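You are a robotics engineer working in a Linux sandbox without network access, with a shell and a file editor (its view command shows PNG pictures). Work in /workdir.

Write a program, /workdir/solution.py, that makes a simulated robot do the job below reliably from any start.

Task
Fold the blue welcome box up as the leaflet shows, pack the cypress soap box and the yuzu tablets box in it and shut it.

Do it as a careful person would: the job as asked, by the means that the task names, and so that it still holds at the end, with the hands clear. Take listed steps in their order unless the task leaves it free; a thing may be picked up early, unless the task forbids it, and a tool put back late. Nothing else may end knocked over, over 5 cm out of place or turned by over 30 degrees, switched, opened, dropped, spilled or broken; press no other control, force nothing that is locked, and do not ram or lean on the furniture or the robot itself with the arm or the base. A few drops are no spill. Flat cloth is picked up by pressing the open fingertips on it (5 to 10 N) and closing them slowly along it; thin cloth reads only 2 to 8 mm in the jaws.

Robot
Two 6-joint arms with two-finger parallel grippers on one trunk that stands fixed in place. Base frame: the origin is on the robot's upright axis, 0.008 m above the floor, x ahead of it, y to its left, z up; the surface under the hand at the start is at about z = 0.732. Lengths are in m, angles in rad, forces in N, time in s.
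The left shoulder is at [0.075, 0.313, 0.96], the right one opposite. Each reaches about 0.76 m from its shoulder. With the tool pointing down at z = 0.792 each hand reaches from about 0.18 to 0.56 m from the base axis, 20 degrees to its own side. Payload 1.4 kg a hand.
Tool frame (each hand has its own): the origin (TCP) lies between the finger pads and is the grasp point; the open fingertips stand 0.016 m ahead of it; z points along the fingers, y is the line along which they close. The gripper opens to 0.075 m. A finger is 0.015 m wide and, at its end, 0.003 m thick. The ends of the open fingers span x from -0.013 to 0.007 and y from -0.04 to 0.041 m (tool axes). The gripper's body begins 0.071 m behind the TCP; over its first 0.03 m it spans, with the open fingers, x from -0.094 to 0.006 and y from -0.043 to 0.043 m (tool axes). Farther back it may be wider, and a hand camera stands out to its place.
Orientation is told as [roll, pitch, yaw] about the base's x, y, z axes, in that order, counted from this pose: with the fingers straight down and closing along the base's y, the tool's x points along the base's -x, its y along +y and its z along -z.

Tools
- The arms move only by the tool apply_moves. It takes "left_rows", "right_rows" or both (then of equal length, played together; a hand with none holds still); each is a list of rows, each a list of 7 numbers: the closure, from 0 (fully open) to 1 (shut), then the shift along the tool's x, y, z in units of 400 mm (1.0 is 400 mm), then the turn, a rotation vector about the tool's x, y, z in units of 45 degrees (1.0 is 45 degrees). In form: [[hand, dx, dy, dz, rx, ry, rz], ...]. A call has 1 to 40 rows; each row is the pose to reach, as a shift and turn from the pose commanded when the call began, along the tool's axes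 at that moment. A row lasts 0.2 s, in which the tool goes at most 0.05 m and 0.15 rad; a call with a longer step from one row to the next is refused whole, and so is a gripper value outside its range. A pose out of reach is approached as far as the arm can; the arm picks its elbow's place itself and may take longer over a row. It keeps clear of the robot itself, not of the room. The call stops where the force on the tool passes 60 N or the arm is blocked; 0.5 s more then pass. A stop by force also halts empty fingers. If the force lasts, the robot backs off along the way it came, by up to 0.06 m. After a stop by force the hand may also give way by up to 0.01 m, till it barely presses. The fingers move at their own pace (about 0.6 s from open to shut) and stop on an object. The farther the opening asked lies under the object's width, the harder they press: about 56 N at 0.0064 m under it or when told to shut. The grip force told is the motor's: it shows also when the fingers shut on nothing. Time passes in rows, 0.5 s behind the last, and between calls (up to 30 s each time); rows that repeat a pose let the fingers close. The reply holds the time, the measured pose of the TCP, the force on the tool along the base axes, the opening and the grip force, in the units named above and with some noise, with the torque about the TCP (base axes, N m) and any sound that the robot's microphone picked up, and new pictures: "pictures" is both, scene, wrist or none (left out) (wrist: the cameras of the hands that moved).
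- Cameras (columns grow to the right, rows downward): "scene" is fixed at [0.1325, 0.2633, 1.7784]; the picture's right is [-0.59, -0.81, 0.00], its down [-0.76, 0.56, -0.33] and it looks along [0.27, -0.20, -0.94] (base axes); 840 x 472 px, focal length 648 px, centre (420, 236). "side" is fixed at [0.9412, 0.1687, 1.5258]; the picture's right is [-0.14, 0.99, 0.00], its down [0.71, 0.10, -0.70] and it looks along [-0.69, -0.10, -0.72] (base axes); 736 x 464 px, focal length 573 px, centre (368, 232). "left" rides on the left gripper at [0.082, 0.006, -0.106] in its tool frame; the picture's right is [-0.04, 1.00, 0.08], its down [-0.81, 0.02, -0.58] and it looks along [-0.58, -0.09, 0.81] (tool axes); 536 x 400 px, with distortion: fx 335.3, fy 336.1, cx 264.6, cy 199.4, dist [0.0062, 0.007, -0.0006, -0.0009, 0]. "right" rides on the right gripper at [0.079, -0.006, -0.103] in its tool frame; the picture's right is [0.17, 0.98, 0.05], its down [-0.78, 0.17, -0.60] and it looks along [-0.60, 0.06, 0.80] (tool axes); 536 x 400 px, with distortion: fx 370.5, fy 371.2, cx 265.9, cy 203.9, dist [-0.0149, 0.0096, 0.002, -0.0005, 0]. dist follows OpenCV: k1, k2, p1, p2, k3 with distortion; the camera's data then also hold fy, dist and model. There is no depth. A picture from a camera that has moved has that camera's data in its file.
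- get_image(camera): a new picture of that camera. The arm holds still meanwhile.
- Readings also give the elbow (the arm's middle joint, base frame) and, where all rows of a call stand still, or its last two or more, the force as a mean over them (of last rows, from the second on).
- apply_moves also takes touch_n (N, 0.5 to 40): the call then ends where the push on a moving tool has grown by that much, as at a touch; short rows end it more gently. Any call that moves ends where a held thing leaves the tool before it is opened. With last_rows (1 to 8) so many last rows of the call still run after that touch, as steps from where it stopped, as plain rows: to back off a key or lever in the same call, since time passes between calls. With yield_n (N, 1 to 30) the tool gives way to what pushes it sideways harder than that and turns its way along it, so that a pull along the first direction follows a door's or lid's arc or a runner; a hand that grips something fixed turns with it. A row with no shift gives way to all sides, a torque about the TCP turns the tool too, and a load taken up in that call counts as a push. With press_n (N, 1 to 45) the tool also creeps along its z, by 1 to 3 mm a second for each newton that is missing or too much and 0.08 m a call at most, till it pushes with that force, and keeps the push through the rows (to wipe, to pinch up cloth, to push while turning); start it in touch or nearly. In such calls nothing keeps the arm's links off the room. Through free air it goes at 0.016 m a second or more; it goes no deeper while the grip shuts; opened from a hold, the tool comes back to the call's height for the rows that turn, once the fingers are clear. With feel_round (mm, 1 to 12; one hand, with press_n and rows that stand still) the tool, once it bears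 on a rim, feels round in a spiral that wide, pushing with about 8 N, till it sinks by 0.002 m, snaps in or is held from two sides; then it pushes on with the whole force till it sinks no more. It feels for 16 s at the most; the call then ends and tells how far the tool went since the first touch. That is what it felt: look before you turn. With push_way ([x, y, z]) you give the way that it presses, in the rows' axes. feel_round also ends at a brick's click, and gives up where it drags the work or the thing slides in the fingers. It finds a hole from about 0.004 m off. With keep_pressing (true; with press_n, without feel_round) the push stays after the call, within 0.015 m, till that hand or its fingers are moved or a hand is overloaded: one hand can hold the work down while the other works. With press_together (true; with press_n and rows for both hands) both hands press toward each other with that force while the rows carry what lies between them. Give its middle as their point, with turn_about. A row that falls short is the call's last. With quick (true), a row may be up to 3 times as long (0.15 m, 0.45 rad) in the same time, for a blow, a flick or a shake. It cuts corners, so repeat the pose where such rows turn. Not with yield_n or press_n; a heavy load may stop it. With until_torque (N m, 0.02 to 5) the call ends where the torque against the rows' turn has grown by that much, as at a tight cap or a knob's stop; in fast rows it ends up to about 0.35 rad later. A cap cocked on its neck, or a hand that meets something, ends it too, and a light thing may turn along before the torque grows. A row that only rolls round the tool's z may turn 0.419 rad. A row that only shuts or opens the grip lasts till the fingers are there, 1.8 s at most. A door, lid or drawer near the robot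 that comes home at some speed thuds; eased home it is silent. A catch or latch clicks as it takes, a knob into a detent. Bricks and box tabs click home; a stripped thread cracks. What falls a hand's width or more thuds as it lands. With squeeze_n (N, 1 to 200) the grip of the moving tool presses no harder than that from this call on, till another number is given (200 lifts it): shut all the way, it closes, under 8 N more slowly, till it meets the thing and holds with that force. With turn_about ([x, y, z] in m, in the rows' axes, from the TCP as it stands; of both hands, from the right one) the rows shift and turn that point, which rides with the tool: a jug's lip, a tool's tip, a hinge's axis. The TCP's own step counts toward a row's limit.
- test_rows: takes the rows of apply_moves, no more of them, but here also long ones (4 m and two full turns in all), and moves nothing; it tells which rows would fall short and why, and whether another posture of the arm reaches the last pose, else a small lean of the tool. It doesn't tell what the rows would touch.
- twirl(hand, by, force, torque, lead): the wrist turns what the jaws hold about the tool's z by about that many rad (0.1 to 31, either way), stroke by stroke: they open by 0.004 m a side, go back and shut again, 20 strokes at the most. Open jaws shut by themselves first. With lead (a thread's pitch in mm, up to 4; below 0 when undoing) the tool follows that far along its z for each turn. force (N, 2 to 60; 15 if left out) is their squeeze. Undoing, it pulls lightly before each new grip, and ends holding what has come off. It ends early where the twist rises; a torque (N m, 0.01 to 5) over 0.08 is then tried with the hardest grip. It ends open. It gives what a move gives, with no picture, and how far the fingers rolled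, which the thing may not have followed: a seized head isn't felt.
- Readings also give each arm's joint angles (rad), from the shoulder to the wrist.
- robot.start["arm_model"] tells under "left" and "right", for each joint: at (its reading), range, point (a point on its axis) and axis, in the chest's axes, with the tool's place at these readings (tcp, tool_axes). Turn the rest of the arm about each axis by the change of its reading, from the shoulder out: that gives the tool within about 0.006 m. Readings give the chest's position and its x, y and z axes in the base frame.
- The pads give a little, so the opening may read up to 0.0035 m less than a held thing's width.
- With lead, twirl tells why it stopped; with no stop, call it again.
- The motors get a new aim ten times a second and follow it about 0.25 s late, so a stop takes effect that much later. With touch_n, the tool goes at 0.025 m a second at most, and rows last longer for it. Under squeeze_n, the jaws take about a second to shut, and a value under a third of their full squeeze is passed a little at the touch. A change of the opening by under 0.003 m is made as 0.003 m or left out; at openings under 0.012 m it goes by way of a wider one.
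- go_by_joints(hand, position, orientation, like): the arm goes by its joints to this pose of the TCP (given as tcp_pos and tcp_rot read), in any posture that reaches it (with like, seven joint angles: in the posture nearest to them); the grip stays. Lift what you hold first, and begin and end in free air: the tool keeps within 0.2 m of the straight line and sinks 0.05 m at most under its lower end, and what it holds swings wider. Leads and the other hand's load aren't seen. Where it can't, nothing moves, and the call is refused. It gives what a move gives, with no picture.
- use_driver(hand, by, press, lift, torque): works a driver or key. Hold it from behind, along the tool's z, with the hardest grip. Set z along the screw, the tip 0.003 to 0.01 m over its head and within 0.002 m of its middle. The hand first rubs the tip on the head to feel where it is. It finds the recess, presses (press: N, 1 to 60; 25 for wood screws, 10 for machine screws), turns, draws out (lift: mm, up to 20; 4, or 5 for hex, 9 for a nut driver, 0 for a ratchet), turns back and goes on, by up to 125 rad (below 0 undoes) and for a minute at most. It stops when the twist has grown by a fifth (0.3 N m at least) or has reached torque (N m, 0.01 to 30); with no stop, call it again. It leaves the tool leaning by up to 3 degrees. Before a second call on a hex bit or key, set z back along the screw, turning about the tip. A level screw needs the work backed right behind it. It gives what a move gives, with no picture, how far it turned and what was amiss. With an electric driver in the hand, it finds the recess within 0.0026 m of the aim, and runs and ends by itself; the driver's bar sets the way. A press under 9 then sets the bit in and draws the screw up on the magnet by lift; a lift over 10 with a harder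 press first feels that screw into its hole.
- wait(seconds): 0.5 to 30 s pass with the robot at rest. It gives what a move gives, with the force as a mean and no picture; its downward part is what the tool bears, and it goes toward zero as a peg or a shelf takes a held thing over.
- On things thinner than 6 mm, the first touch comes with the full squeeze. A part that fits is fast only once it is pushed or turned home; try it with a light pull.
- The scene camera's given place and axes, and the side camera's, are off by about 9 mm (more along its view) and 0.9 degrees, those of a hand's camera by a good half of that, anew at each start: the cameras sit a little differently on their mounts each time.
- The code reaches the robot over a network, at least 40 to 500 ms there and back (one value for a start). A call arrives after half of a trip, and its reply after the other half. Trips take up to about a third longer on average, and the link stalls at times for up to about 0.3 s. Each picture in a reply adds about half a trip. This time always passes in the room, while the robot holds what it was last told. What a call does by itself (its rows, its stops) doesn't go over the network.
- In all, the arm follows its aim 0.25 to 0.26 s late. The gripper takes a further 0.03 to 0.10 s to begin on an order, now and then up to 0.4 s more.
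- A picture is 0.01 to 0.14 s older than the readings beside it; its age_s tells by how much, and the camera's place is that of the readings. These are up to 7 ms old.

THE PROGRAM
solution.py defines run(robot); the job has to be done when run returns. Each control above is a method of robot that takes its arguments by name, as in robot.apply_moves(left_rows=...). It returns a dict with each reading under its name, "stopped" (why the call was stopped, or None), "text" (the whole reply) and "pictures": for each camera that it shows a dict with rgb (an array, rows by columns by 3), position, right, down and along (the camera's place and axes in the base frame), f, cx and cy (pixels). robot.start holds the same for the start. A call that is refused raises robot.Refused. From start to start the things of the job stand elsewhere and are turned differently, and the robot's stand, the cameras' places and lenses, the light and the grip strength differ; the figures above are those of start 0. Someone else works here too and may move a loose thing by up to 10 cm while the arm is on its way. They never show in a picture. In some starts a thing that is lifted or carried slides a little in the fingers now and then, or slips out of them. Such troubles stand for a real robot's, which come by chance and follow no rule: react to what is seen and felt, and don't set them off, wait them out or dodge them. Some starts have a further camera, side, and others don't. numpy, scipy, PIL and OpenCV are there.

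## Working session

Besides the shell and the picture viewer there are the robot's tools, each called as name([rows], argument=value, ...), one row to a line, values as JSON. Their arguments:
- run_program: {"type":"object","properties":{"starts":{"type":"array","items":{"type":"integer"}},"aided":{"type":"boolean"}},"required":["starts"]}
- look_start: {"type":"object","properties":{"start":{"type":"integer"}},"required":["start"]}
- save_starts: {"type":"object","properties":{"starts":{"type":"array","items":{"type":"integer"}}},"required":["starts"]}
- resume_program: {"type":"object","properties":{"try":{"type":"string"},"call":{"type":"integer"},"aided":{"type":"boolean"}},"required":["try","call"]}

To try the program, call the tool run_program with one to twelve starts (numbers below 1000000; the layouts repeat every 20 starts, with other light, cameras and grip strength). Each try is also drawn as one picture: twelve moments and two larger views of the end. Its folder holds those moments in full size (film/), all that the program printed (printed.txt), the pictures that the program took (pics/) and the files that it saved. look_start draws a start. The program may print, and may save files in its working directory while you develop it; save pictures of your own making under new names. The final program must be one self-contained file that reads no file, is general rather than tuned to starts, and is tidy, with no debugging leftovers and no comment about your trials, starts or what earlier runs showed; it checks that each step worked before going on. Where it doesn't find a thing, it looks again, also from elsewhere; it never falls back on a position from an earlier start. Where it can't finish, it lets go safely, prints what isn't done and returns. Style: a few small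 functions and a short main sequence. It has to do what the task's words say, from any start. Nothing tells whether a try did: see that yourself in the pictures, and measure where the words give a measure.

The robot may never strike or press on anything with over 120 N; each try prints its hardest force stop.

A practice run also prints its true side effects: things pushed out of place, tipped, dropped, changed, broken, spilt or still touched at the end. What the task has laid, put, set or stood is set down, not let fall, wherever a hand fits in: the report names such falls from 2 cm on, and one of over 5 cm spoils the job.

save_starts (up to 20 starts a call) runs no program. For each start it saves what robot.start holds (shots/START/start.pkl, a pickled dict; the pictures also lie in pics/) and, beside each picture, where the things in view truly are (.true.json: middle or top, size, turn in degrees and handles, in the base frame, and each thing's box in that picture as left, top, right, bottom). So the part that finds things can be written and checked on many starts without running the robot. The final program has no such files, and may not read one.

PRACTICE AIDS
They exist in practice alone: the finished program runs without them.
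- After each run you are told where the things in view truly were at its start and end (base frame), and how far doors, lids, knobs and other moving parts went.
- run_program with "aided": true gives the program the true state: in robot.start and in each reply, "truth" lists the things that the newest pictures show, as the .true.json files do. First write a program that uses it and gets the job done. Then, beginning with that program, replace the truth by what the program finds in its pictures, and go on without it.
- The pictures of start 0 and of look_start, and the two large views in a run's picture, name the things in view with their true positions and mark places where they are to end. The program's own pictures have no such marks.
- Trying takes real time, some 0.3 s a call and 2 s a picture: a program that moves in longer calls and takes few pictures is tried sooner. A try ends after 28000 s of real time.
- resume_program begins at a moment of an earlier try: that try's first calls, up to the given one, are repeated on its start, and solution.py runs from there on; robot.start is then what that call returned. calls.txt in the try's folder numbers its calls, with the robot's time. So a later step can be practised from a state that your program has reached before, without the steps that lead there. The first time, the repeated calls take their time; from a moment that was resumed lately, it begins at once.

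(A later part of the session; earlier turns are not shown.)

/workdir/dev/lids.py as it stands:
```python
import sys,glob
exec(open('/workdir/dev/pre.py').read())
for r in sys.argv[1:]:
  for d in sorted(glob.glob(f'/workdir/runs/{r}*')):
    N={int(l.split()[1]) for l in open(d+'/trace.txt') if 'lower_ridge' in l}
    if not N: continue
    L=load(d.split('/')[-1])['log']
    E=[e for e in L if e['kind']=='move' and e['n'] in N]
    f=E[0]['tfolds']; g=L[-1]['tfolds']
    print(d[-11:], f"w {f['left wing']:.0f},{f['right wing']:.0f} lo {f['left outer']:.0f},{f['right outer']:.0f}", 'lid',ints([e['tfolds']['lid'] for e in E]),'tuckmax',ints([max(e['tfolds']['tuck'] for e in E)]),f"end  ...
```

run_program(starts=[37,59,314,308,301,362,310,307], aided=true)

```text
start 37: the program ran to its end; ended at 1168 s after 564 calls; force stops 0; side effects: none; picture: runs/128_start37/film.png
truly, at the start (base frame, m): blue welcome box middle [0.319, -0.067, 0.743], turned -101.0 degrees; cypress soap box middle [0.576, -0.334, 0.75], turned 0.0 degrees; blue welcome box inside top [0.323, -0.068, 0.744], turned -101.0 degrees; yuzu tablets box middle [0.492, 0.277, 0.75], turned 167.0 degrees; blue welcome box left wall top middle [0.347, 0.085, 0.743], turned to -0.0 degrees (shut 90.0, open 0.0); blue welcome box left outer wall middle [0.341, 0.054, 0.743], turned to -0.0 degrees (shut 90.0, open 0.0); blue welcome box left inner wall middle [0.353, 0.116, 0.743], turned to -0.0 degrees (shut 90.0, open 0.0); blue welcome box left front ear middle [0.262, 0.058, 0.743], turned to -0.0 degrees (shut 90.0, open 0.0); blue welcome box left back ear middle [0.417, 0.029, 0.743], turned to 0.0 degrees (shut 90.0, open 0.0); blue welcome box front wall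 middle [0.24, -0.052, 0.743], turned to 0.0 degrees (shut 90.0, open 0.0); blue welcome box back wall middle [0.398, -0.081, 0.743], turned to -0.0 degrees (shut 90.0, open 0.0); blue welcome box left lid wing middle [0.495, 0.005, 0.743], turned to 0.0 degrees (shut 90.0, open 0.0); blue welcome box lid middle [0.476, -0.096, 0.743], turned to -0.0 degrees (shut 90.0, open 0.0); blue welcome box right front ear middle [0.221, -0.163, 0.743], turned to -0.0 degrees (shut 90.0, open 0.0); blue welcome box right outer wall middle [0.297, -0.187, 0.743], turned to -0.0 degrees (shut 90.0, open 0.0); blue welcome box right back ear middle [0.376, -0.192, 0.743], turned to 0.0 degrees (shut 90.0, open 0.0)
truly, at the end (base frame, m): blue welcome box middle [0.396, 0.01, 0.743], turned -93.0 degrees; cypress soap box middle [0.409, 0.012, 0.753], turned 88.0 degrees; blue welcome box inside top [0.4, 0.01, 0.744], turned -93.0 degrees; yuzu tablets box middle [0.408, 0.007, 0.771], turned 87.0 degrees; blue welcome box left wall top middle [0.401, 0.1, 0.8], turned to 94.1 degrees (shut 90.0, open 0.0); blue welcome box left front ear middle [0.372, 0.101, 0.77], turned to 89.4 degrees (shut 90.0, open 0.0); blue welcome box right wall top middle [0.391, -0.08, 0.8], turned to 92.6 degrees (shut 90.0, open 0.0); blue welcome box left outer wall middle [0.401, 0.103, 0.772], turned to 89.5 degrees (shut 90.0, open 0.0); blue welcome box left lid wing middle [0.401, 0.092, 0.779], turned to 89.3 degrees (shut 90.0, open 0.0); blue welcome box left inner wall middle [0.401, 0.096, 0.772], turned to 85.2 degrees (shut 90.0, open 0.0); blue welcome box right outer wall middle [0.391, -0.084, 0.772], turned to 89.5 degrees (shut 90.0, open 0.0); blue welcome box right lid wing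 middle [0.392, -0.071, 0.779], turned to 92.0 degrees (shut 90.0, open 0.0); blue welcome box right inner wall middle [0.392, -0.077, 0.772], turned to 86.7 degrees (shut 90.0, open 0.0); blue welcome box left back ear middle [0.429, 0.098, 0.77], turned to 89.5 degrees (shut 90.0, open 0.0); blue welcome box right back ear middle [0.42, -0.082, 0.77], turned to 89.5 degrees (shut 90.0, open 0.0); blue welcome box tuck flap middle [0.347, 0.012, 0.775], turned to 90.3 degrees (shut 90.0, open 0.0)
truly, parts that move: blue welcome box left wall top turns from 90 (shut) to 0 (open) degrees: -0 at the start, -0 to 99.4 on the way, 94.1 at the end; blue welcome box left outer wall turns from 90 (shut) to 0 (open) degrees: -0 at the start, -0 to 90.5 on the way, 89.5 at the end; blue welcome box left inner wall turns from 90 (shut) to 0 (open) degrees: -0 at the start, -0 to 112 on the way, 85.2 at the end; blue welcome box left front ear turns from 90 (shut) to 0 (open) degrees: -0 at the start, -4 to 153.7 on the way, 89.4 at the end; blue welcome box left back ear turns from 90 (shut) to 0 (open) degrees: 0 at the start, -6.2 to 148.9 on the way, 89.5 at the end; blue welcome box front wall turns from 90 (shut) to 0 (open) degrees: 0 at the start, 0 to 138.4 on the way, 89.3 at the end; blue welcome box back wall turns from 90 (shut) to 0 (open) degrees: -0 at the start, -0 to 139.9 on the way, 91 at the end; blue welcome box left lid wing turns from 90 (shut) to 0 (open) degrees: 0 at the start, 0 to 158.9 on the way, 89.3 at the end
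DONE 1813 s

start 59: the program ran to its end; ended at 1397 s after 639 calls; force stops 0; side effects: none; picture: runs/128_start59/film.png
truly, at the start (base frame, m): blue welcome box middle [0.393, -0.129, 0.746], turned -89.0 degrees; cypress soap box middle [0.512, -0.379, 0.754], turned 177.0 degrees; blue welcome box inside top [0.397, -0.129, 0.747], turned -89.0 degrees; yuzu tablets box middle [0.454, 0.212, 0.752], turned 118.0 degrees; blue welcome box left front ear middle [0.312, -0.018, 0.746], turned to -0.0 degrees (shut 90.0, open 0.0); blue welcome box left wall top middle [0.39, 0.026, 0.746], turned to -0.0 degrees (shut 90.0, open 0.0); blue welcome box left inner wall middle [0.39, 0.057, 0.746], turned to -0.0 degrees (shut 90.0, open 0.0); blue welcome box left outer wall middle [0.391, -0.007, 0.746], turned to -0.0 degrees (shut 90.0, open 0.0); blue welcome box front wall middle [0.313, -0.131, 0.746], turned to 0.0 degrees (shut 90.0, open 0.0); blue welcome box left back ear middle [0.47, -0.015, 0.746], turned to 0.0 degrees (shut 90.0, open 0.0); blue welcome box back wall middle [0.474, -0.128, 0.746], turned to -0.0 degrees (shut 90.0, open 0.0); blue welcome box right front ear middle [0.316, -0.243, 0.746], turned to -0.0 degrees (shut 90.0, open 0.0); blue welcome box left lid wing middle [0.551, -0.023, 0.746], turned to 0.0 degrees (shut 90.0, open 0.0); blue welcome box right inner wall middle [0.397, -0.315, 0.746], turned to -0.0 degrees (shut 90.0, open 0.0); blue welcome box right outer wall middle [0.396, -0.252, 0.746], turned to -0.0 degrees (shut 90.0, open 0.0); blue welcome box right wall top middle [0.396, -0.284, 0.746], turned to -0.0 degrees (shut 90.0, open 0.0)
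truly, at the end (base frame, m): blue welcome box middle [0.363, -0.015, 0.746], turned -91.0 degrees; cypress soap box middle [0.38, -0.015, 0.757], turned -88.0 degrees; blue welcome box inside top [0.367, -0.015, 0.747], turned -91.0 degrees; yuzu tablets box middle [0.372, -0.019, 0.774], turned 91.0 degrees; blue welcome box right wall top middle [0.361, -0.105, 0.804], turned to 92.1 degrees (shut 90.0, open 0.0); blue welcome box left wall top middle [0.365, 0.075, 0.804], turned to 94.4 degrees (shut 90.0, open 0.0); blue welcome box right outer wall middle [0.361, -0.108, 0.775], turned to 89.5 degrees (shut 90.0, open 0.0); blue welcome box right lid wing middle [0.362, -0.096, 0.782], turned to 92.9 degrees (shut 90.0, open 0.0); blue welcome box right inner wall middle [0.361, -0.101, 0.776], turned to 87.2 degrees (shut 90.0, open 0.0); blue welcome box left front ear middle [0.336, 0.076, 0.774], turned to 89.4 degrees (shut 90.0, open 0.0); blue welcome box left outer wall middle [0.365, 0.079, 0.775], turned to 89.5 degrees (shut 90.0, open 0.0); blue welcome box left lid wing middle [0.366, 0.067, 0.782], turned to 90.0 degrees (shut 90.0, open 0.0); blue welcome box left inner wall middle [0.365, 0.071, 0.775], turned to 84.9 degrees (shut 90.0, open 0.0); blue welcome box left back ear middle [0.394, 0.075, 0.773], turned to 89.5 degrees (shut 90.0, open 0.0); blue welcome box lid middle [0.364, -0.015, 0.803], turned to 90.2 degrees (shut 90.0, open 0.0); blue welcome box tuck flap middle [0.314, -0.014, 0.776], turned to 89.4 degrees (shut 90.0, open 0.0)
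truly, parts that move: blue welcome box left front ear turns from 90 (shut) to 0 (open) degrees: -0 at the start, -8.5 to 154.4 on the way, 89.4 at the end; blue welcome box left wall top turns from 90 (shut) to 0 (open) degrees: -0 at the start, -0 to 99.6 on the way, 94.4 at the end; blue welcome box left inner wall turns from 90 (shut) to 0 (open) degrees: -0 at the start, -0 to 103.1 on the way, 84.9 at the end; blue welcome box left outer wall turns from 90 (shut) to 0 (open) degrees: -0 at the start, -0 to 90.5 on the way, 89.5 at the end; blue welcome box front wall turns from 90 (shut) to 0 (open) degrees: 0 at the start, 0 to 141.5 on the way, 89.3 at the end; blue welcome box left back ear turns from 90 (shut) to 0 (open) degrees: 0 at the start, -5 to 146.9 on the way, 89.5 at the end; blue welcome box back wall turns from 90 (shut) to 0 (open) degrees: -0 at the start, -0 to 139 on the way, 91 at the end; blue welcome box right front ear turns from 90 (shut) to 0 (open) degrees: -0 at the start, -8.5 to 152.8 on the way, 89.4 at the end
DONE 2108 s

start 314: the program ran to its end; ended at 1269 s after 590 calls; force stops 0; side effects: none; picture: runs/128_start314/film.png
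truly, at the start (base frame, m): blue welcome box middle [0.429, -0.057, 0.736], turned -134.0 degrees; cypress soap box middle [0.505, -0.312, 0.744], turned -115.0 degrees; blue welcome box inside top [0.432, -0.06, 0.738], turned -134.0 degrees; yuzu tablets box middle [0.601, 0.391, 0.742], turned -64.0 degrees; blue welcome box right front ear middle [0.294, -0.082, 0.736], turned to -0.0 degrees (shut 90.0, open 0.0); blue welcome box right outer wall middle [0.343, -0.145, 0.736], turned to -0.0 degrees (shut 90.0, open 0.0); blue welcome box right wall top middle [0.321, -0.168, 0.736], turned to -0.0 degrees (shut 90.0, open 0.0); blue welcome box right inner wall middle [0.299, -0.191, 0.736], turned to -0.0 degrees (shut 90.0, open 0.0); blue welcome box right back ear middle [0.407, -0.193, 0.736], turned to 0.0 degrees (shut 90.0, open 0.0); blue welcome box front wall middle [0.371, -0.001, 0.736], turned to 0.0 degrees (shut 90.0, open 0.0); blue welcome box left front ear middle [0.451, 0.079, 0.736], turned to -0.0 degrees (shut 90.0, open 0.0); blue welcome box back wall middle [0.487, -0.113, 0.736], turned to -0.0 degrees (shut 90.0, open 0.0); blue welcome box right lid wing middle [0.471, -0.242, 0.736], turned to 0.0 degrees (shut 90.0, open 0.0); blue welcome box left outer wall middle [0.514, 0.031, 0.736], turned to -0.0 degrees (shut 90.0, open 0.0); blue welcome box left wall top middle [0.537, 0.054, 0.736], turned to -0.0 degrees (shut 90.0, open 0.0); blue welcome box left inner wall middle [0.559, 0.076, 0.736], turned to -0.0 degrees (shut 90.0, open 0.0)
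truly, at the end (base frame, m): blue welcome box middle [0.382, -0.004, 0.736], turned -88.0 degrees; cypress soap box middle [0.394, -0.001, 0.747], turned -88.0 degrees; blue welcome box inside top [0.386, -0.004, 0.738], turned -88.0 degrees; yuzu tablets box middle [0.39, -0.008, 0.763], turned -88.0 degrees; blue welcome box right wall top middle [0.385, -0.094, 0.794], turned to 92.4 degrees (shut 90.0, open 0.0); blue welcome box right front ear middle [0.356, -0.095, 0.764], turned to 89.4 degrees (shut 90.0, open 0.0); blue welcome box left wall top middle [0.379, 0.086, 0.794], turned to 94.0 degrees (shut 90.0, open 0.0); blue welcome box right outer wall middle [0.386, -0.098, 0.766], turned to 89.5 degrees (shut 90.0, open 0.0); blue welcome box left front ear middle [0.35, 0.085, 0.764], turned to 89.4 degrees (shut 90.0, open 0.0); blue welcome box right inner wall middle [0.385, -0.09, 0.766], turned to 86.9 degrees (shut 90.0, open 0.0); blue welcome box right lid wing middle [0.386, -0.085, 0.771], turned to 91.8 degrees (shut 90.0, open 0.0); blue welcome box left outer wall middle [0.379, 0.089, 0.766], turned to 89.5 degrees (shut 90.0, open 0.0); blue welcome box left inner wall middle [0.379, 0.082, 0.766], turned to 85.3 degrees (shut 90.0, open 0.0); blue welcome box left lid wing middle [0.381, 0.077, 0.771], turned to 92.5 degrees (shut 90.0, open 0.0); blue welcome box right back ear middle [0.414, -0.093, 0.764], turned to 89.5 degrees (shut 90.0, open 0.0); blue welcome box left back ear middle [0.408, 0.087, 0.764], turned to 89.5 degrees (shut 90.0, open 0.0)
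truly, parts that move: blue welcome box right front ear turns from 90 (shut) to 0 (open) degrees: -0 at the start, -14 to 149.3 on the way, 89.4 at the end; blue welcome box right outer wall turns from 90 (shut) to 0 (open) degrees: -0 at the start, -0.1 to 90.4 on the way, 89.5 at the end; blue welcome box right wall top turns from 90 (shut) to 0 (open) degrees: -0 at the start, -0.5 to 99.3 on the way, 92.4 at the end; blue welcome box right inner wall turns from 90 (shut) to 0 (open) degrees: -0 at the start, -0 to 111.4 on the way, 86.9 at the end; blue welcome box right back ear turns from 90 (shut) to 0 (open) degrees: 0 at the start, -27.8 to 149.9 on the way, 89.5 at the end; blue welcome box front wall turns from 90 (shut) to 0 (open) degrees: 0 at the start, 0 to 143.1 on the way, 89.3 at the end; blue welcome box left front ear turns from 90 (shut) to 0 (open) degrees: -0 at the start, -14 to 150.9 on the way, 89.4 at the end; blue welcome box back wall turns from 90 (shut) to 0 (open) degrees: -0 at the start, -0 to 147.9 on the way, 91.1 at the end
DONE 1897 s

start 308: the program ran to its end; ended at 1171 s after 579 calls; force stops 0; side effects: none; picture: runs/128_start308/film.png
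truly, at the start (base frame, m): blue welcome box middle [0.337, 0.084, 0.74], turned -122.0 degrees; cypress soap box middle [0.466, -0.296, 0.747], turned -92.0 degrees; blue welcome box inside top [0.34, 0.082, 0.742], turned -122.0 degrees; yuzu tablets box middle [0.549, 0.358, 0.747], turned -83.0 degrees; blue welcome box right back ear middle [0.345, -0.054, 0.74], turned to 0.0 degrees (shut 90.0, open 0.0); blue welcome box right wall top middle [0.255, -0.048, 0.74], turned to -0.0 degrees (shut 90.0, open 0.0); blue welcome box right inner wall middle [0.238, -0.074, 0.74], turned to -0.0 degrees (shut 90.0, open 0.0); blue welcome box right outer wall middle [0.272, -0.02, 0.74], turned to -0.0 degrees (shut 90.0, open 0.0); blue welcome box right lid wing middle [0.418, -0.088, 0.74], turned to 0.0 degrees (shut 90.0, open 0.0); blue welcome box right front ear middle [0.21, 0.03, 0.74], turned to -0.0 degrees (shut 90.0, open 0.0); blue welcome box back wall middle [0.405, 0.041, 0.74], turned to -0.0 degrees (shut 90.0, open 0.0); blue welcome box lid middle [0.472, -0.001, 0.74], turned to -0.0 degrees (shut 90.0, open 0.0); blue welcome box front wall middle [0.269, 0.126, 0.74], turned to 0.0 degrees (shut 90.0, open 0.0); blue welcome box tuck flap middle [0.536, -0.041, 0.74], turned to -0.0 degrees (shut 90.0, open 0.0); blue welcome box left back ear middle [0.464, 0.137, 0.74], turned to 0.0 degrees (shut 90.0, open 0.0); blue welcome box left lid wing middle [0.527, 0.087, 0.74], turned to 0.0 degrees (shut 90.0, open 0.0)
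truly, at the end (base frame, m): blue welcome box middle [0.376, -0.006, 0.74], turned -91.0 degrees; cypress soap box middle [0.388, -0.003, 0.75], turned -90.0 degrees; blue welcome box right wall top middle [0.374, -0.097, 0.798], turned to 92.8 degrees (shut 90.0, open 0.0); blue welcome box left wall top middle [0.377, 0.084, 0.798], turned to 94.0 degrees (shut 90.0, open 0.0); blue welcome box right outer wall middle [0.374, -0.1, 0.769], turned to 89.5 degrees (shut 90.0, open 0.0); blue welcome box right lid wing middle [0.376, -0.088, 0.775], turned to 91.1 degrees (shut 90.0, open 0.0); blue welcome box left front ear middle [0.348, 0.084, 0.768], turned to 89.4 degrees (shut 90.0, open 0.0); blue welcome box right inner wall middle [0.374, -0.093, 0.77], turned to 86.5 degrees (shut 90.0, open 0.0); blue welcome box left outer wall middle [0.377, 0.087, 0.769], turned to 89.5 degrees (shut 90.0, open 0.0); blue welcome box left inner wall middle [0.377, 0.08, 0.769], turned to 85.3 degrees (shut 90.0, open 0.0); blue welcome box left lid wing middle [0.378, 0.075, 0.775], turned to 90.8 degrees (shut 90.0, open 0.0); blue welcome box left back ear middle [0.406, 0.083, 0.767], turned to 89.5 degrees (shut 90.0, open 0.0); blue welcome box lid middle [0.376, -0.006, 0.796], turned to 91.5 degrees (shut 90.0, open 0.0); blue welcome box front wall middle [0.324, -0.006, 0.769], turned to 89.3 degrees (shut 90.0, open 0.0); blue welcome box tuck flap middle [0.327, -0.006, 0.768], turned to 88.1 degrees (shut 90.0, open 0.0); blue welcome box back wall middle [0.427, -0.007, 0.769], turned to 91.1 degrees (shut 90.0, open 0.0)
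truly, parts that move: blue welcome box right back ear turns from 90 (shut) to 0 (open) degrees: 0 at the start, -10.1 to 148.9 on the way, 89.4 at the end; blue welcome box right wall top turns from 90 (shut) to 0 (open) degrees: -0 at the start, -0.6 to 98.1 on the way, 92.8 at the end; blue welcome box right inner wall turns from 90 (shut) to 0 (open) degrees: -0 at the start, -0 to 112.4 on the way, 86.5 at the end; blue welcome box right outer wall turns from 90 (shut) to 0 (open) degrees: -0 at the start, -0.6 to 90.4 on the way, 89.5 at the end; blue welcome box right lid wing turns from 90 (shut) to 0 (open) degrees: 0 at the start, 0 to 158.6 on the way, 91.1 at the end; blue welcome box right front ear turns from 90 (shut) to 0 (open) degrees: -0 at the start, -16.5 to 157.9 on the way, 89.4 at the end; blue welcome box back wall turns from 90 (shut) to 0 (open) degrees: -0 at the start, -0 to 142 on the way, 91.1 at the end; blue welcome box lid turns from 90 (shut) to 0 (open) degrees: -0 at the start, -7.3 to 91.5 on the way, 91.5 at the end
DONE 1869 s

start 301: the program ran to its end; ended at 1419 s after 669 calls; force stops 0; side effects: none; picture: runs/128_start301/film.png
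truly, at the start (base frame, m): blue welcome box middle [0.379, -0.088, 0.733], turned -105.0 degrees; cypress soap box middle [0.518, -0.433, 0.742], turned 79.0 degrees; blue welcome box inside top [0.382, -0.089, 0.735], turned -105.0 degrees; yuzu tablets box middle [0.606, 0.207, 0.741], turned -7.0 degrees; blue welcome box right inner wall middle [0.33, -0.267, 0.733], turned to -0.0 degrees (shut 90.0, open 0.0); blue welcome box right wall top middle [0.338, -0.237, 0.733], turned to -0.0 degrees (shut 90.0, open 0.0); blue welcome box right outer wall middle [0.346, -0.206, 0.733], turned to -0.0 degrees (shut 90.0, open 0.0); blue welcome box right front ear middle [0.273, -0.175, 0.733], turned to -0.0 degrees (shut 90.0, open 0.0); blue pyjama top middle [0.74, 0.499, 0.766], its own corners (two of the hem, then the upper outer ends) [[0.758, 0.399, 0.735], [0.774, 0.49, 0.733], [0.821, 0.557, 0.736], [0.641, 0.479, 0.733]], the middle of its top edge [0.713, 0.599, 0.743], 23% lying open; blue welcome box right back ear middle [0.425, -0.217, 0.733], turned to 0.0 degrees (shut 90.0, open 0.0); blue welcome box left inner wall middle [0.427, 0.092, 0.733], turned to -0.0 degrees (shut 90.0, open 0.0)
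truly, at the end (base frame, m): blue welcome box middle [0.391, -0.012, 0.733], turned -91.0 degrees; cypress soap box middle [0.4, -0.009, 0.745], turned 89.0 degrees; blue welcome box inside top [0.395, -0.012, 0.735], turned -91.0 degrees; yuzu tablets box middle [0.407, -0.012, 0.763], turned -91.0 degrees; blue welcome box right wall top middle [0.389, -0.102, 0.791], turned to 93.9 degrees (shut 90.0, open 0.0); blue welcome box right front ear middle [0.359, -0.101, 0.761], turned to 89.4 degrees (shut 90.0, open 0.0); blue welcome box left wall top middle [0.392, 0.078, 0.791], turned to 94.0 degrees (shut 90.0, open 0.0); blue welcome box right outer wall middle [0.389, -0.105, 0.763], turned to 89.5 degrees (shut 90.0, open 0.0); blue welcome box right inner wall middle [0.389, -0.098, 0.763], turned to 85.4 degrees (shut 90.0, open 0.0); blue welcome box right lid wing middle [0.39, -0.093, 0.768], turned to 93.1 degrees (shut 90.0, open 0.0); blue welcome box left front ear middle [0.363, 0.079, 0.761], turned to 89.4 degrees (shut 90.0, open 0.0); blue welcome box left outer wall middle [0.393, 0.082, 0.763], turned to 89.5 degrees (shut 90.0, open 0.0); blue welcome box right back ear middle [0.417, -0.102, 0.761], turned to 89.5 degrees (shut 90.0, open 0.0); blue welcome box left inner wall middle [0.392, 0.075, 0.763], turned to 85.3 degrees (shut 90.0, open 0.0); blue welcome box left lid wing middle [0.393, 0.07, 0.768], turned to 90.5 degrees (shut 90.0, open 0.0); blue welcome box left back ear middle [0.421, 0.078, 0.761], turned to 89.5 degrees (shut 90.0, open 0.0)
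truly, parts that move: blue welcome box right inner wall turns from 90 (shut) to 0 (open) degrees: -0 at the start, -0 to 111.1 on the way, 85.4 at the end; blue welcome box right wall top turns from 90 (shut) to 0 (open) degrees: -0 at the start, -0.5 to 98.7 on the way, 93.9 at the end; blue welcome box right outer wall turns from 90 (shut) to 0 (open) degrees: -0 at the start, -1 to 90.4 on the way, 89.5 at the end; blue welcome box right front ear turns from 90 (shut) to 0 (open) degrees: -0 at the start, -24.9 to 150.8 on the way, 89.4 at the end; blue welcome box right back ear turns from 90 (shut) to 0 (open) degrees: 0 at the start, -27.2 to 151.9 on the way, 89.5 at the end; blue welcome box left inner wall turns from 90 (shut) to 0 (open) degrees: -0 at the start, -0 to 110.9 on the way, 85.3 at the end; blue welcome box left wall top turns from 90 (shut) to 0 (open) degrees: -0 at the start, -0 to 99.8 on the way, 94 at the end; blue welcome box left outer wall turns from 90 (shut) to 0 (open) degrees: -0 at the start, -0 to 90.5 on the way, 89.5 at the end
DONE 2023 s

start 362: the program ran to its end; ended at 1226 s after 655 calls; force stops 0; side effects: none; picture: runs/128_start362/film.png
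truly, at the start (base frame, m): blue welcome box middle [0.424, -0.014, 0.733], turned -55.0 degrees; cypress soap box middle [0.575, -0.233, 0.741], turned -16.0 degrees; blue welcome box inside top [0.428, -0.012, 0.735], turned -55.0 degrees; yuzu tablets box middle [0.501, 0.308, 0.739], turned 144.0 degrees; blue welcome box right front ear middle [0.423, -0.151, 0.733], turned to -0.0 degrees (shut 90.0, open 0.0); blue welcome box left inner wall middle [0.318, 0.139, 0.733], turned to -0.0 degrees (shut 90.0, open 0.0); blue welcome box left wall top middle [0.336, 0.114, 0.733], turned to -0.0 degrees (shut 90.0, open 0.0); blue welcome box left outer wall middle [0.355, 0.087, 0.733], turned to -0.0 degrees (shut 90.0, open 0.0); blue welcome box right outer wall middle [0.494, -0.115, 0.733], turned to -0.0 degrees (shut 90.0, open 0.0); blue welcome box right wall top middle [0.512, -0.141, 0.733], turned to -0.0 degrees (shut 90.0, open 0.0); blue welcome box left front ear middle [0.295, 0.034, 0.733], turned to -0.0 degrees (shut 90.0, open 0.0); blue welcome box front wall middle [0.358, -0.059, 0.733], turned to 0.0 degrees (shut 90.0, open 0.0); blue welcome box right inner wall middle [0.53, -0.167, 0.733], turned to -0.0 degrees (shut 90.0, open 0.0); blue welcome box left back ear middle [0.425, 0.124, 0.733], turned to 0.0 degrees (shut 90.0, open 0.0); blue welcome box right back ear middle [0.553, -0.061, 0.733], turned to 0.0 degrees (shut 90.0, open 0.0); blue welcome box left lid wing middle [0.497, 0.162, 0.733], turned to 0.0 degrees (shut 90.0, open 0.0)
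truly, at the end (base frame, m): blue welcome box middle [0.386, 0.001, 0.733], turned -89.0 degrees; cypress soap box middle [0.397, -0.001, 0.744], turned 92.0 degrees; blue welcome box inside top [0.39, 0.001, 0.735], turned -89.0 degrees; yuzu tablets box middle [0.397, -0.003, 0.761], turned 91.0 degrees; blue welcome box right wall top middle [0.387, -0.089, 0.791], turned to 93.4 degrees (shut 90.0, open 0.0); blue welcome box right front ear middle [0.358, -0.09, 0.761], turned to 89.4 degrees (shut 90.0, open 0.0); blue welcome box left wall top middle [0.385, 0.091, 0.791], turned to 94.2 degrees (shut 90.0, open 0.0); blue welcome box left front ear middle [0.355, 0.091, 0.761], turned to 89.4 degrees (shut 90.0, open 0.0); blue welcome box right outer wall middle [0.387, -0.093, 0.762], turned to 89.5 degrees (shut 90.0, open 0.0); blue welcome box right lid wing middle [0.388, -0.081, 0.768], turned to 90.7 degrees (shut 90.0, open 0.0); blue welcome box right inner wall middle [0.387, -0.085, 0.763], turned to 85.9 degrees (shut 90.0, open 0.0); blue welcome box left outer wall middle [0.385, 0.094, 0.762], turned to 89.5 degrees (shut 90.0, open 0.0); blue welcome box left lid wing middle [0.386, 0.083, 0.768], turned to 90.6 degrees (shut 90.0, open 0.0); blue welcome box left inner wall middle [0.385, 0.087, 0.763], turned to 85.1 degrees (shut 90.0, open 0.0); blue welcome box right back ear middle [0.415, -0.089, 0.76], turned to 89.5 degrees (shut 90.0, open 0.0); blue welcome box left back ear middle [0.413, 0.091, 0.76], turned to 89.5 degrees (shut 90.0, open 0.0)
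truly, parts that move: blue welcome box right front ear turns from 90 (shut) to 0 (open) degrees: -0 at the start, -17.2 to 149.8 on the way, 89.4 at the end; blue welcome box left inner wall turns from 90 (shut) to 0 (open) degrees: -0 at the start, -0 to 112.3 on the way, 85.1 at the end; blue welcome box left wall top turns from 90 (shut) to 0 (open) degrees: -0 at the start, -0.1 to 99.7 on the way, 94.2 at the end; blue welcome box left outer wall turns from 90 (shut) to 0 (open) degrees: -0 at the start, -0 to 90.5 on the way, 89.5 at the end; blue welcome box right outer wall turns from 90 (shut) to 0 (open) degrees: -0 at the start, -2.7 to 90.4 on the way, 89.5 at the end; blue welcome box right wall top turns from 90 (shut) to 0 (open) degrees: -0 at the start, -0.5 to 98.4 on the way, 93.4 at the end; blue welcome box left front ear turns from 90 (shut) to 0 (open) degrees: -0 at the start, -17.2 to 152.3 on the way, 89.4 at the end; blue welcome box front wall turns from 90 (shut) to 0 (open) degrees: 0 at the start, 0 to 144.7 on the way, 89.3 at the end
DONE 1930 s

start 310: the program ran to its end; ended at 1282 s after 677 calls; force stops 0; side effects: none; picture: runs/128_start310/film.png
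truly, at the start (base frame, m): blue welcome box middle [0.394, 0.13, 0.739], turned -95.0 degrees; cypress soap box middle [0.581, -0.092, 0.746], turned 88.0 degrees; blue welcome box inside top [0.398, 0.13, 0.74], turned -95.0 degrees; yuzu tablets box middle [0.56, 0.368, 0.745], turned 99.0 degrees; blue welcome box left inner wall middle [0.411, 0.316, 0.739], turned to -0.0 degrees (shut 90.0, open 0.0); blue welcome box left wall top middle [0.408, 0.284, 0.739], turned to -0.0 degrees (shut 90.0, open 0.0); blue welcome box left front ear middle [0.326, 0.249, 0.739], turned to -0.0 degrees (shut 90.0, open 0.0); blue welcome box left outer wall middle [0.405, 0.252, 0.739], turned to -0.0 degrees (shut 90.0, open 0.0); blue pyjama top middle [0.609, 0.72, 0.771], its own corners (two of the hem, then the upper outer ends) [[0.647, 0.626, 0.741], [0.645, 0.718, 0.739], [0.676, 0.793, 0.741], [0.516, 0.679, 0.738]], the middle of its top edge [0.563, 0.812, 0.748], 23% lying open; blue welcome box right inner wall middle [0.377, -0.055, 0.739], turned to -0.0 degrees (shut 90.0, open 0.0)
truly, at the end (base frame, m): blue welcome box middle [0.387, 0.021, 0.739], turned -88.0 degrees; cypress soap box middle [0.399, 0.023, 0.749], turned 92.0 degrees; blue welcome box inside top [0.391, 0.021, 0.74], turned -88.0 degrees; yuzu tablets box middle [0.398, 0.022, 0.765], turned 92.0 degrees; blue welcome box left wall top middle [0.384, 0.111, 0.797], turned to 94.5 degrees (shut 90.0, open 0.0); blue welcome box left front ear middle [0.355, 0.11, 0.767], turned to 89.4 degrees (shut 90.0, open 0.0); blue welcome box right wall top middle [0.39, -0.069, 0.797], turned to 93.6 degrees (shut 90.0, open 0.0); blue welcome box left outer wall middle [0.384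, 0.115, 0.768], turned to 89.5 degrees (shut 90.0, open 0.0); blue welcome box right front ear middle [0.361, -0.07, 0.767], turned to 89.4 degrees (shut 90.0, open 0.0); blue welcome box left inner wall middle [0.384, 0.107, 0.768], turned to 84.8 degrees (shut 90.0, open 0.0); blue welcome box left lid wing middle [0.386, 0.102, 0.774], turned to 93.4 degrees (shut 90.0, open 0.0); blue welcome box right outer wall middle [0.39, -0.072, 0.768], turned to 89.5 degrees (shut 90.0, open 0.0); blue welcome box right inner wall middle [0.39, -0.065, 0.768], turned to 85.7 degrees (shut 90.0, open 0.0); blue welcome box right lid wing middle [0.391, -0.06, 0.774], turned to 92.2 degrees (shut 90.0, open 0.0); blue welcome box left back ear middle [0.413, 0.112, 0.766], turned to 89.5 degrees (shut 90.0, open 0.0); blue welcome box right back ear middle [0.419, -0.068, 0.766], turned to 89.5 degrees (shut 90.0, open 0.0)
truly, parts that move: blue welcome box left inner wall turns from 90 (shut) to 0 (open) degrees: -0 at the start, -0 to 110.8 on the way, 84.8 at the end; blue welcome box left wall top turns from 90 (shut) to 0 (open) degrees: -0 at the start, -0 to 99.5 on the way, 94.5 at the end; blue welcome box left front ear turns from 90 (shut) to 0 (open) degrees: -0 at the start, -11 to 152.7 on the way, 89.4 at the end; blue welcome box left outer wall turns from 90 (shut) to 0 (open) degrees: -0 at the start, -0 to 90.4 on the way, 89.5 at the end; blue welcome box right inner wall turns from 90 (shut) to 0 (open) degrees: -0 at the start, -0 to 101.8 on the way, 85.7 at the end; blue welcome box front wall turns from 90 (shut) to 0 (open) degrees: 0 at the start, 0 to 143.7 on the way, 89.3 at the end; blue welcome box left back ear turns from 90 (shut) to 0 (open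) degrees: 0 at the start, -6.2 to 148.9 on the way, 89.5 at the end; blue welcome box back wall turns from 90 (shut) to 0 (open) degrees: -0 at the start, -0 to 140.1 on the way, 91 at the end
DONE 1971 s

start 307: the program ran to its end; ended at 1228 s after 673 calls; force stops 0; side effects: none; picture: runs/128_start307/film.png
truly, at the start (base frame, m): blue welcome box middle [0.351, -0.049, 0.735], turned -125.0 degrees; cypress soap box middle [0.482, -0.322, 0.743], turned -16.0 degrees; blue welcome box inside top [0.354, -0.051, 0.736], turned -125.0 degrees; yuzu tablets box middle [0.414, 0.289, 0.741], turned -123.0 degrees; blue welcome box left front ear middle [0.35, 0.089, 0.735], turned to -0.0 degrees (shut 90.0, open 0.0); blue welcome box front wall middle [0.285, -0.003, 0.735], turned to 0.0 degrees (shut 90.0, open 0.0); blue welcome box left outer wall middle [0.421, 0.052, 0.735], turned to -0.0 degrees (shut 90.0, open 0.0); blue welcome box left wall top middle [0.439, 0.078, 0.735], turned to -0.0 degrees (shut 90.0, open 0.0); blue welcome box left inner wall middle [0.457, 0.104, 0.735], turned to -0.0 degrees (shut 90.0, open 0.0); blue welcome box left back ear middle [0.48, -0.002, 0.735], turned to 0.0 degrees (shut 90.0, open 0.0); blue welcome box back wall middle [0.417, -0.095, 0.735], turned to -0.0 degrees (shut 90.0, open 0.0); blue welcome box right front ear middle [0.221, -0.095, 0.735], turned to -0.0 degrees (shut 90.0, open 0.0); blue welcome box right outer wall middle [0.28, -0.149, 0.735], turned to -0.0 degrees (shut 90.0, open 0.0); blue welcome box left lid wing middle [0.541, -0.056, 0.735], turned to 0.0 degrees (shut 90.0, open 0.0); blue welcome box right wall top middle [0.262, -0.175,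 0.735], turned to -0.0 degrees (shut 90.0, open 0.0); blue welcome box right back ear middle [0.351, -0.186, 0.735], turned to 0.0 degrees (shut 90.0, open 0.0)
truly, at the end (base frame, m): blue welcome box middle [0.379, 0.008, 0.735], turned -89.0 degrees; cypress soap box middle [0.391, 0.006, 0.746], turned 91.0 degrees; blue welcome box inside top [0.383, 0.008, 0.736], turned -89.0 degrees; yuzu tablets box middle [0.392, 0.004, 0.763], turned 91.0 degrees; blue welcome box left wall top middle [0.377, 0.098, 0.792], turned to 94.2 degrees (shut 90.0, open 0.0); blue welcome box right wall top middle [0.381, -0.083, 0.793], turned to 91.8 degrees (shut 90.0, open 0.0); blue welcome box left front ear middle [0.348, 0.097, 0.762], turned to 89.4 degrees (shut 90.0, open 0.0); blue welcome box left outer wall middle [0.377, 0.101, 0.764], turned to 89.5 degrees (shut 90.0, open 0.0); blue welcome box right outer wall middle [0.381, -0.086, 0.764], turned to 89.5 degrees (shut 90.0, open 0.0); blue welcome box left inner wall middle [0.377, 0.094, 0.764], turned to 85.0 degrees (shut 90.0, open 0.0); blue welcome box left lid wing middle [0.378, 0.088, 0.769], turned to 94.1 degrees (shut 90.0, open 0.0); blue welcome box right inner wall middle [0.381, -0.079, 0.764], turned to 87.4 degrees (shut 90.0, open 0.0); blue welcome box right lid wing middle [0.382, -0.074, 0.769], turned to 92.0 degrees (shut 90.0, open 0.0); blue welcome box left back ear middle [0.405, 0.098, 0.762], turned to 89.5 degrees (shut 90.0, open 0.0); blue welcome box front wall middle [0.327, 0.007, 0.763], turned to 89.3 degrees (shut 90.0, open 0.0); blue welcome box lid middle [0.379, 0.008, 0.79], turned to 91.5 degrees (shut 90.0, open 0.0)
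truly, parts that move: blue welcome box left front ear turns from 90 (shut) to 0 (open) degrees: -0 at the start, -17 to 149.7 on the way, 89.4 at the end; blue welcome box front wall turns from 90 (shut) to 0 (open) degrees: 0 at the start, 0 to 144.3 on the way, 89.3 at the end; blue welcome box left outer wall turns from 90 (shut) to 0 (open) degrees: -0 at the start, -0 to 90.5 on the way, 89.5 at the end; blue welcome box left wall top turns from 90 (shut) to 0 (open) degrees: -0 at the start, -0 to 99.3 on the way, 94.2 at the end; blue welcome box left inner wall turns from 90 (shut) to 0 (open) degrees: -0 at the start, -0 to 111.3 on the way, 85 at the end; blue welcome box left back ear turns from 90 (shut) to 0 (open) degrees: 0 at the start, -13.4 to 145.4 on the way, 89.5 at the end; blue welcome box back wall turns from 90 (shut) to 0 (open) degrees: -0 at the start, -0 to 142.6 on the way, 91.1 at the end; blue welcome box right front ear turns from 90 (shut) to 0 (open) degrees: -0 at the start, -17 to 149.3 on the way, 89.4 at the end
DONE 1853 s
```

```bash
cd /workdir && ls src keep && python3 dev/sum.py 128 2>&1 | tail -40; python3 dev/lids.py 128 2>&1 | tail -40
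```

```text
keep:
i_shut_072.py
sol_062.py
sol_071.py
sol_081.py
sol_094.py
sol_098.py
sol_103.py
sol_119.py
src_079
src_090
src_094
src_098
src_103
src_119
src_125

src:
a_geo.py
b_box.py
c_see.py
d_arm.py
e_rig.py
f_items.py
g_fold.py
h_pack.py
i_shut.py
z_main.py
128_start37 slide pry=15 slide back=43 slide pry=13 slide back=76 front=81 press=81 ear=85 ear=88 ear=85 ear=87 roll=88 seat=93 roll=86 seat=94 put_in put_in wing=89 wing=92 close_lid=89 [564 DONE]
128_start59 [57 spot 1.01@519,-377 e1,1,-2 | 0.57@452,212 e-2,1,1] set_aside slide pry=19 back=45 slide pry=15 slide back=77 front=83 press=81 ear=85 ear=89 ear=86 ear=88 roll=86 seat=92 roll=82 seat=94 put_in put_in wing=90 wing=93 close_lid=13 [591 TROUBLE the lid does not come down] 601:close_lid=90 [639 DONE]
128_start301 slide pry=18 back=43 slide pry=13 137:pry=19 back=77 front=87 press=87 ear=85 ear=87 ear=88 ear=87 roll=93 seat=94 roll=92 seat=93 put_in [356 TROUBLE a small box is not in the jaws] 368:put_in [377 TROUBLE a small box is not in the jaws] 389:put_in put_in wing=90 wing=93 close_lid=91 [669 DONE]
128_start307 set_aside slide pry=14 back=36 slide pry=14 back=77 front=84 press=83 ear=83 ear=86 ear=85 ear=86 roll=80 [383 e0,0,0 ro31-19] seat=92 roll=83 seat=92 put_in put_in wing=94 wing=92 close_lid=92 [673 DONE]
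128_start308 slide pry=16 slide back=43 slide pry=14 back=77 front=78 press=86 press=83 ear=84 ear=88 slide ear=86 ear=91 roll=92 seat=93 roll=81 seat=93 put_in put_in wing=91 wing=91 close_lid=92 [579 DONE]
128_start310 set_aside slide pry=17 slide back=44 slide pry=11 163:pry=19 slide back=76 front=80 press=85 press=82 slide ear=85 ear=88 slide ear=85 ear=88 roll=80 seat=94 roll=79 [419 ! draw_down+8 left hand : row 2 (row 2: robot's body; short by 0.006 m and 0.017 rad)] [420 ! draw_down+8 left hand : row 1 (row 1: robot's body; short by 0.016 m and 0.052 rad)] seat=95 put_in put_in wing=94 wing=92 close_lid=92 [677 DONE]
128_start314 set_aside slide pry=17 back=44 slide pry=16 back=77 front=84 press=87 ear=84 ear=87 ear=86 ear=86 roll=80 [303 ! draw_down+8 right hand : row 2 (row 2: robot's body; short by 0.006 m and 0.017 rad)] seat=93 roll=82 seat=92 put_in put_in wing=93 wing=92 close_lid=92 [590 DONE]
128_start362 set_aside slide pry=18 back=44 slide pry=13 144:pry=19 slide back=77 front=84 press=84 ear=85 ear=87 ear=85 ear=86 roll=52 [311 ! draw_down+8 right hand : row 2 (row 2: robot's body; short by 0.017 m and 0.052 rad)] 319:roll=80 seat=94 roll=80 [367 e0,1,0 lo70-35] seat=93 put_in put_in wing=90 wing=91 close_lid=91 [655 DONE]
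28_start301 w 90,93 lo 90,90 lid 13,16,18,23,28,34,37,44,49,54,59,65 tuckmax 111 end 91.4 w 90,93
28_start307 w 94,92 lo 90,90 lid 13,14,14,14,15,18,18,23,28,28,33,34,42,47,52,55,62 tuckmax 115 end 91.5 w 94,92
28_start308 w 91,91 lo 90,90 lid 14,17,18,24,28,34,39,44,49,54,58,65 tuckmax 111 end 91.5 w 91,91
28_start310 w 93,92 lo 90,90 lid 16,18,21,26,30,36,42,47,52,56,60,66 tuckmax 108 end 91.5 w 93,92
28_start314 w 92,92 lo 90,90 lid 14,16,18,23,29,34,37,43,49,54,59,64 tuckmax 110 end 91.5 w 92,92
28_start362 w 90,91 lo 90,90 lid 11,15,18,21,26,33,37,43,48,53,57,63 tuckmax 110 end 91.4 w 91,91
128_start37 w 89,92 lo 90,90 lid 13,14,17,22,27,32,36,40,45,51,55,61 tuckmax 114 end 89.2 w 89,92
128_start59 w 90,93 lo 90,90 lid 17,19,26,32,33,33,33,33,33,33,33,33,33,33,33,33,33,33,33,33,33,33,33,33,24,22,24,28,32,38,44,48,55,59,64,69 tuckmax 118 end 90.2 w 90,93
```

```bash
cd /workdir && cat src/*.py > solution.py && cp solution.py keep/sol_129.py && rm -rf keep/src_129 && cp -r src keep/src_129 && wc solution.py && python3 -m pyflakes solution.py 2>&1 | head; python3 -c "import solution"
```

```text
 1574 10256 75734 solution.py
python3.13: No module named pyflakes
```

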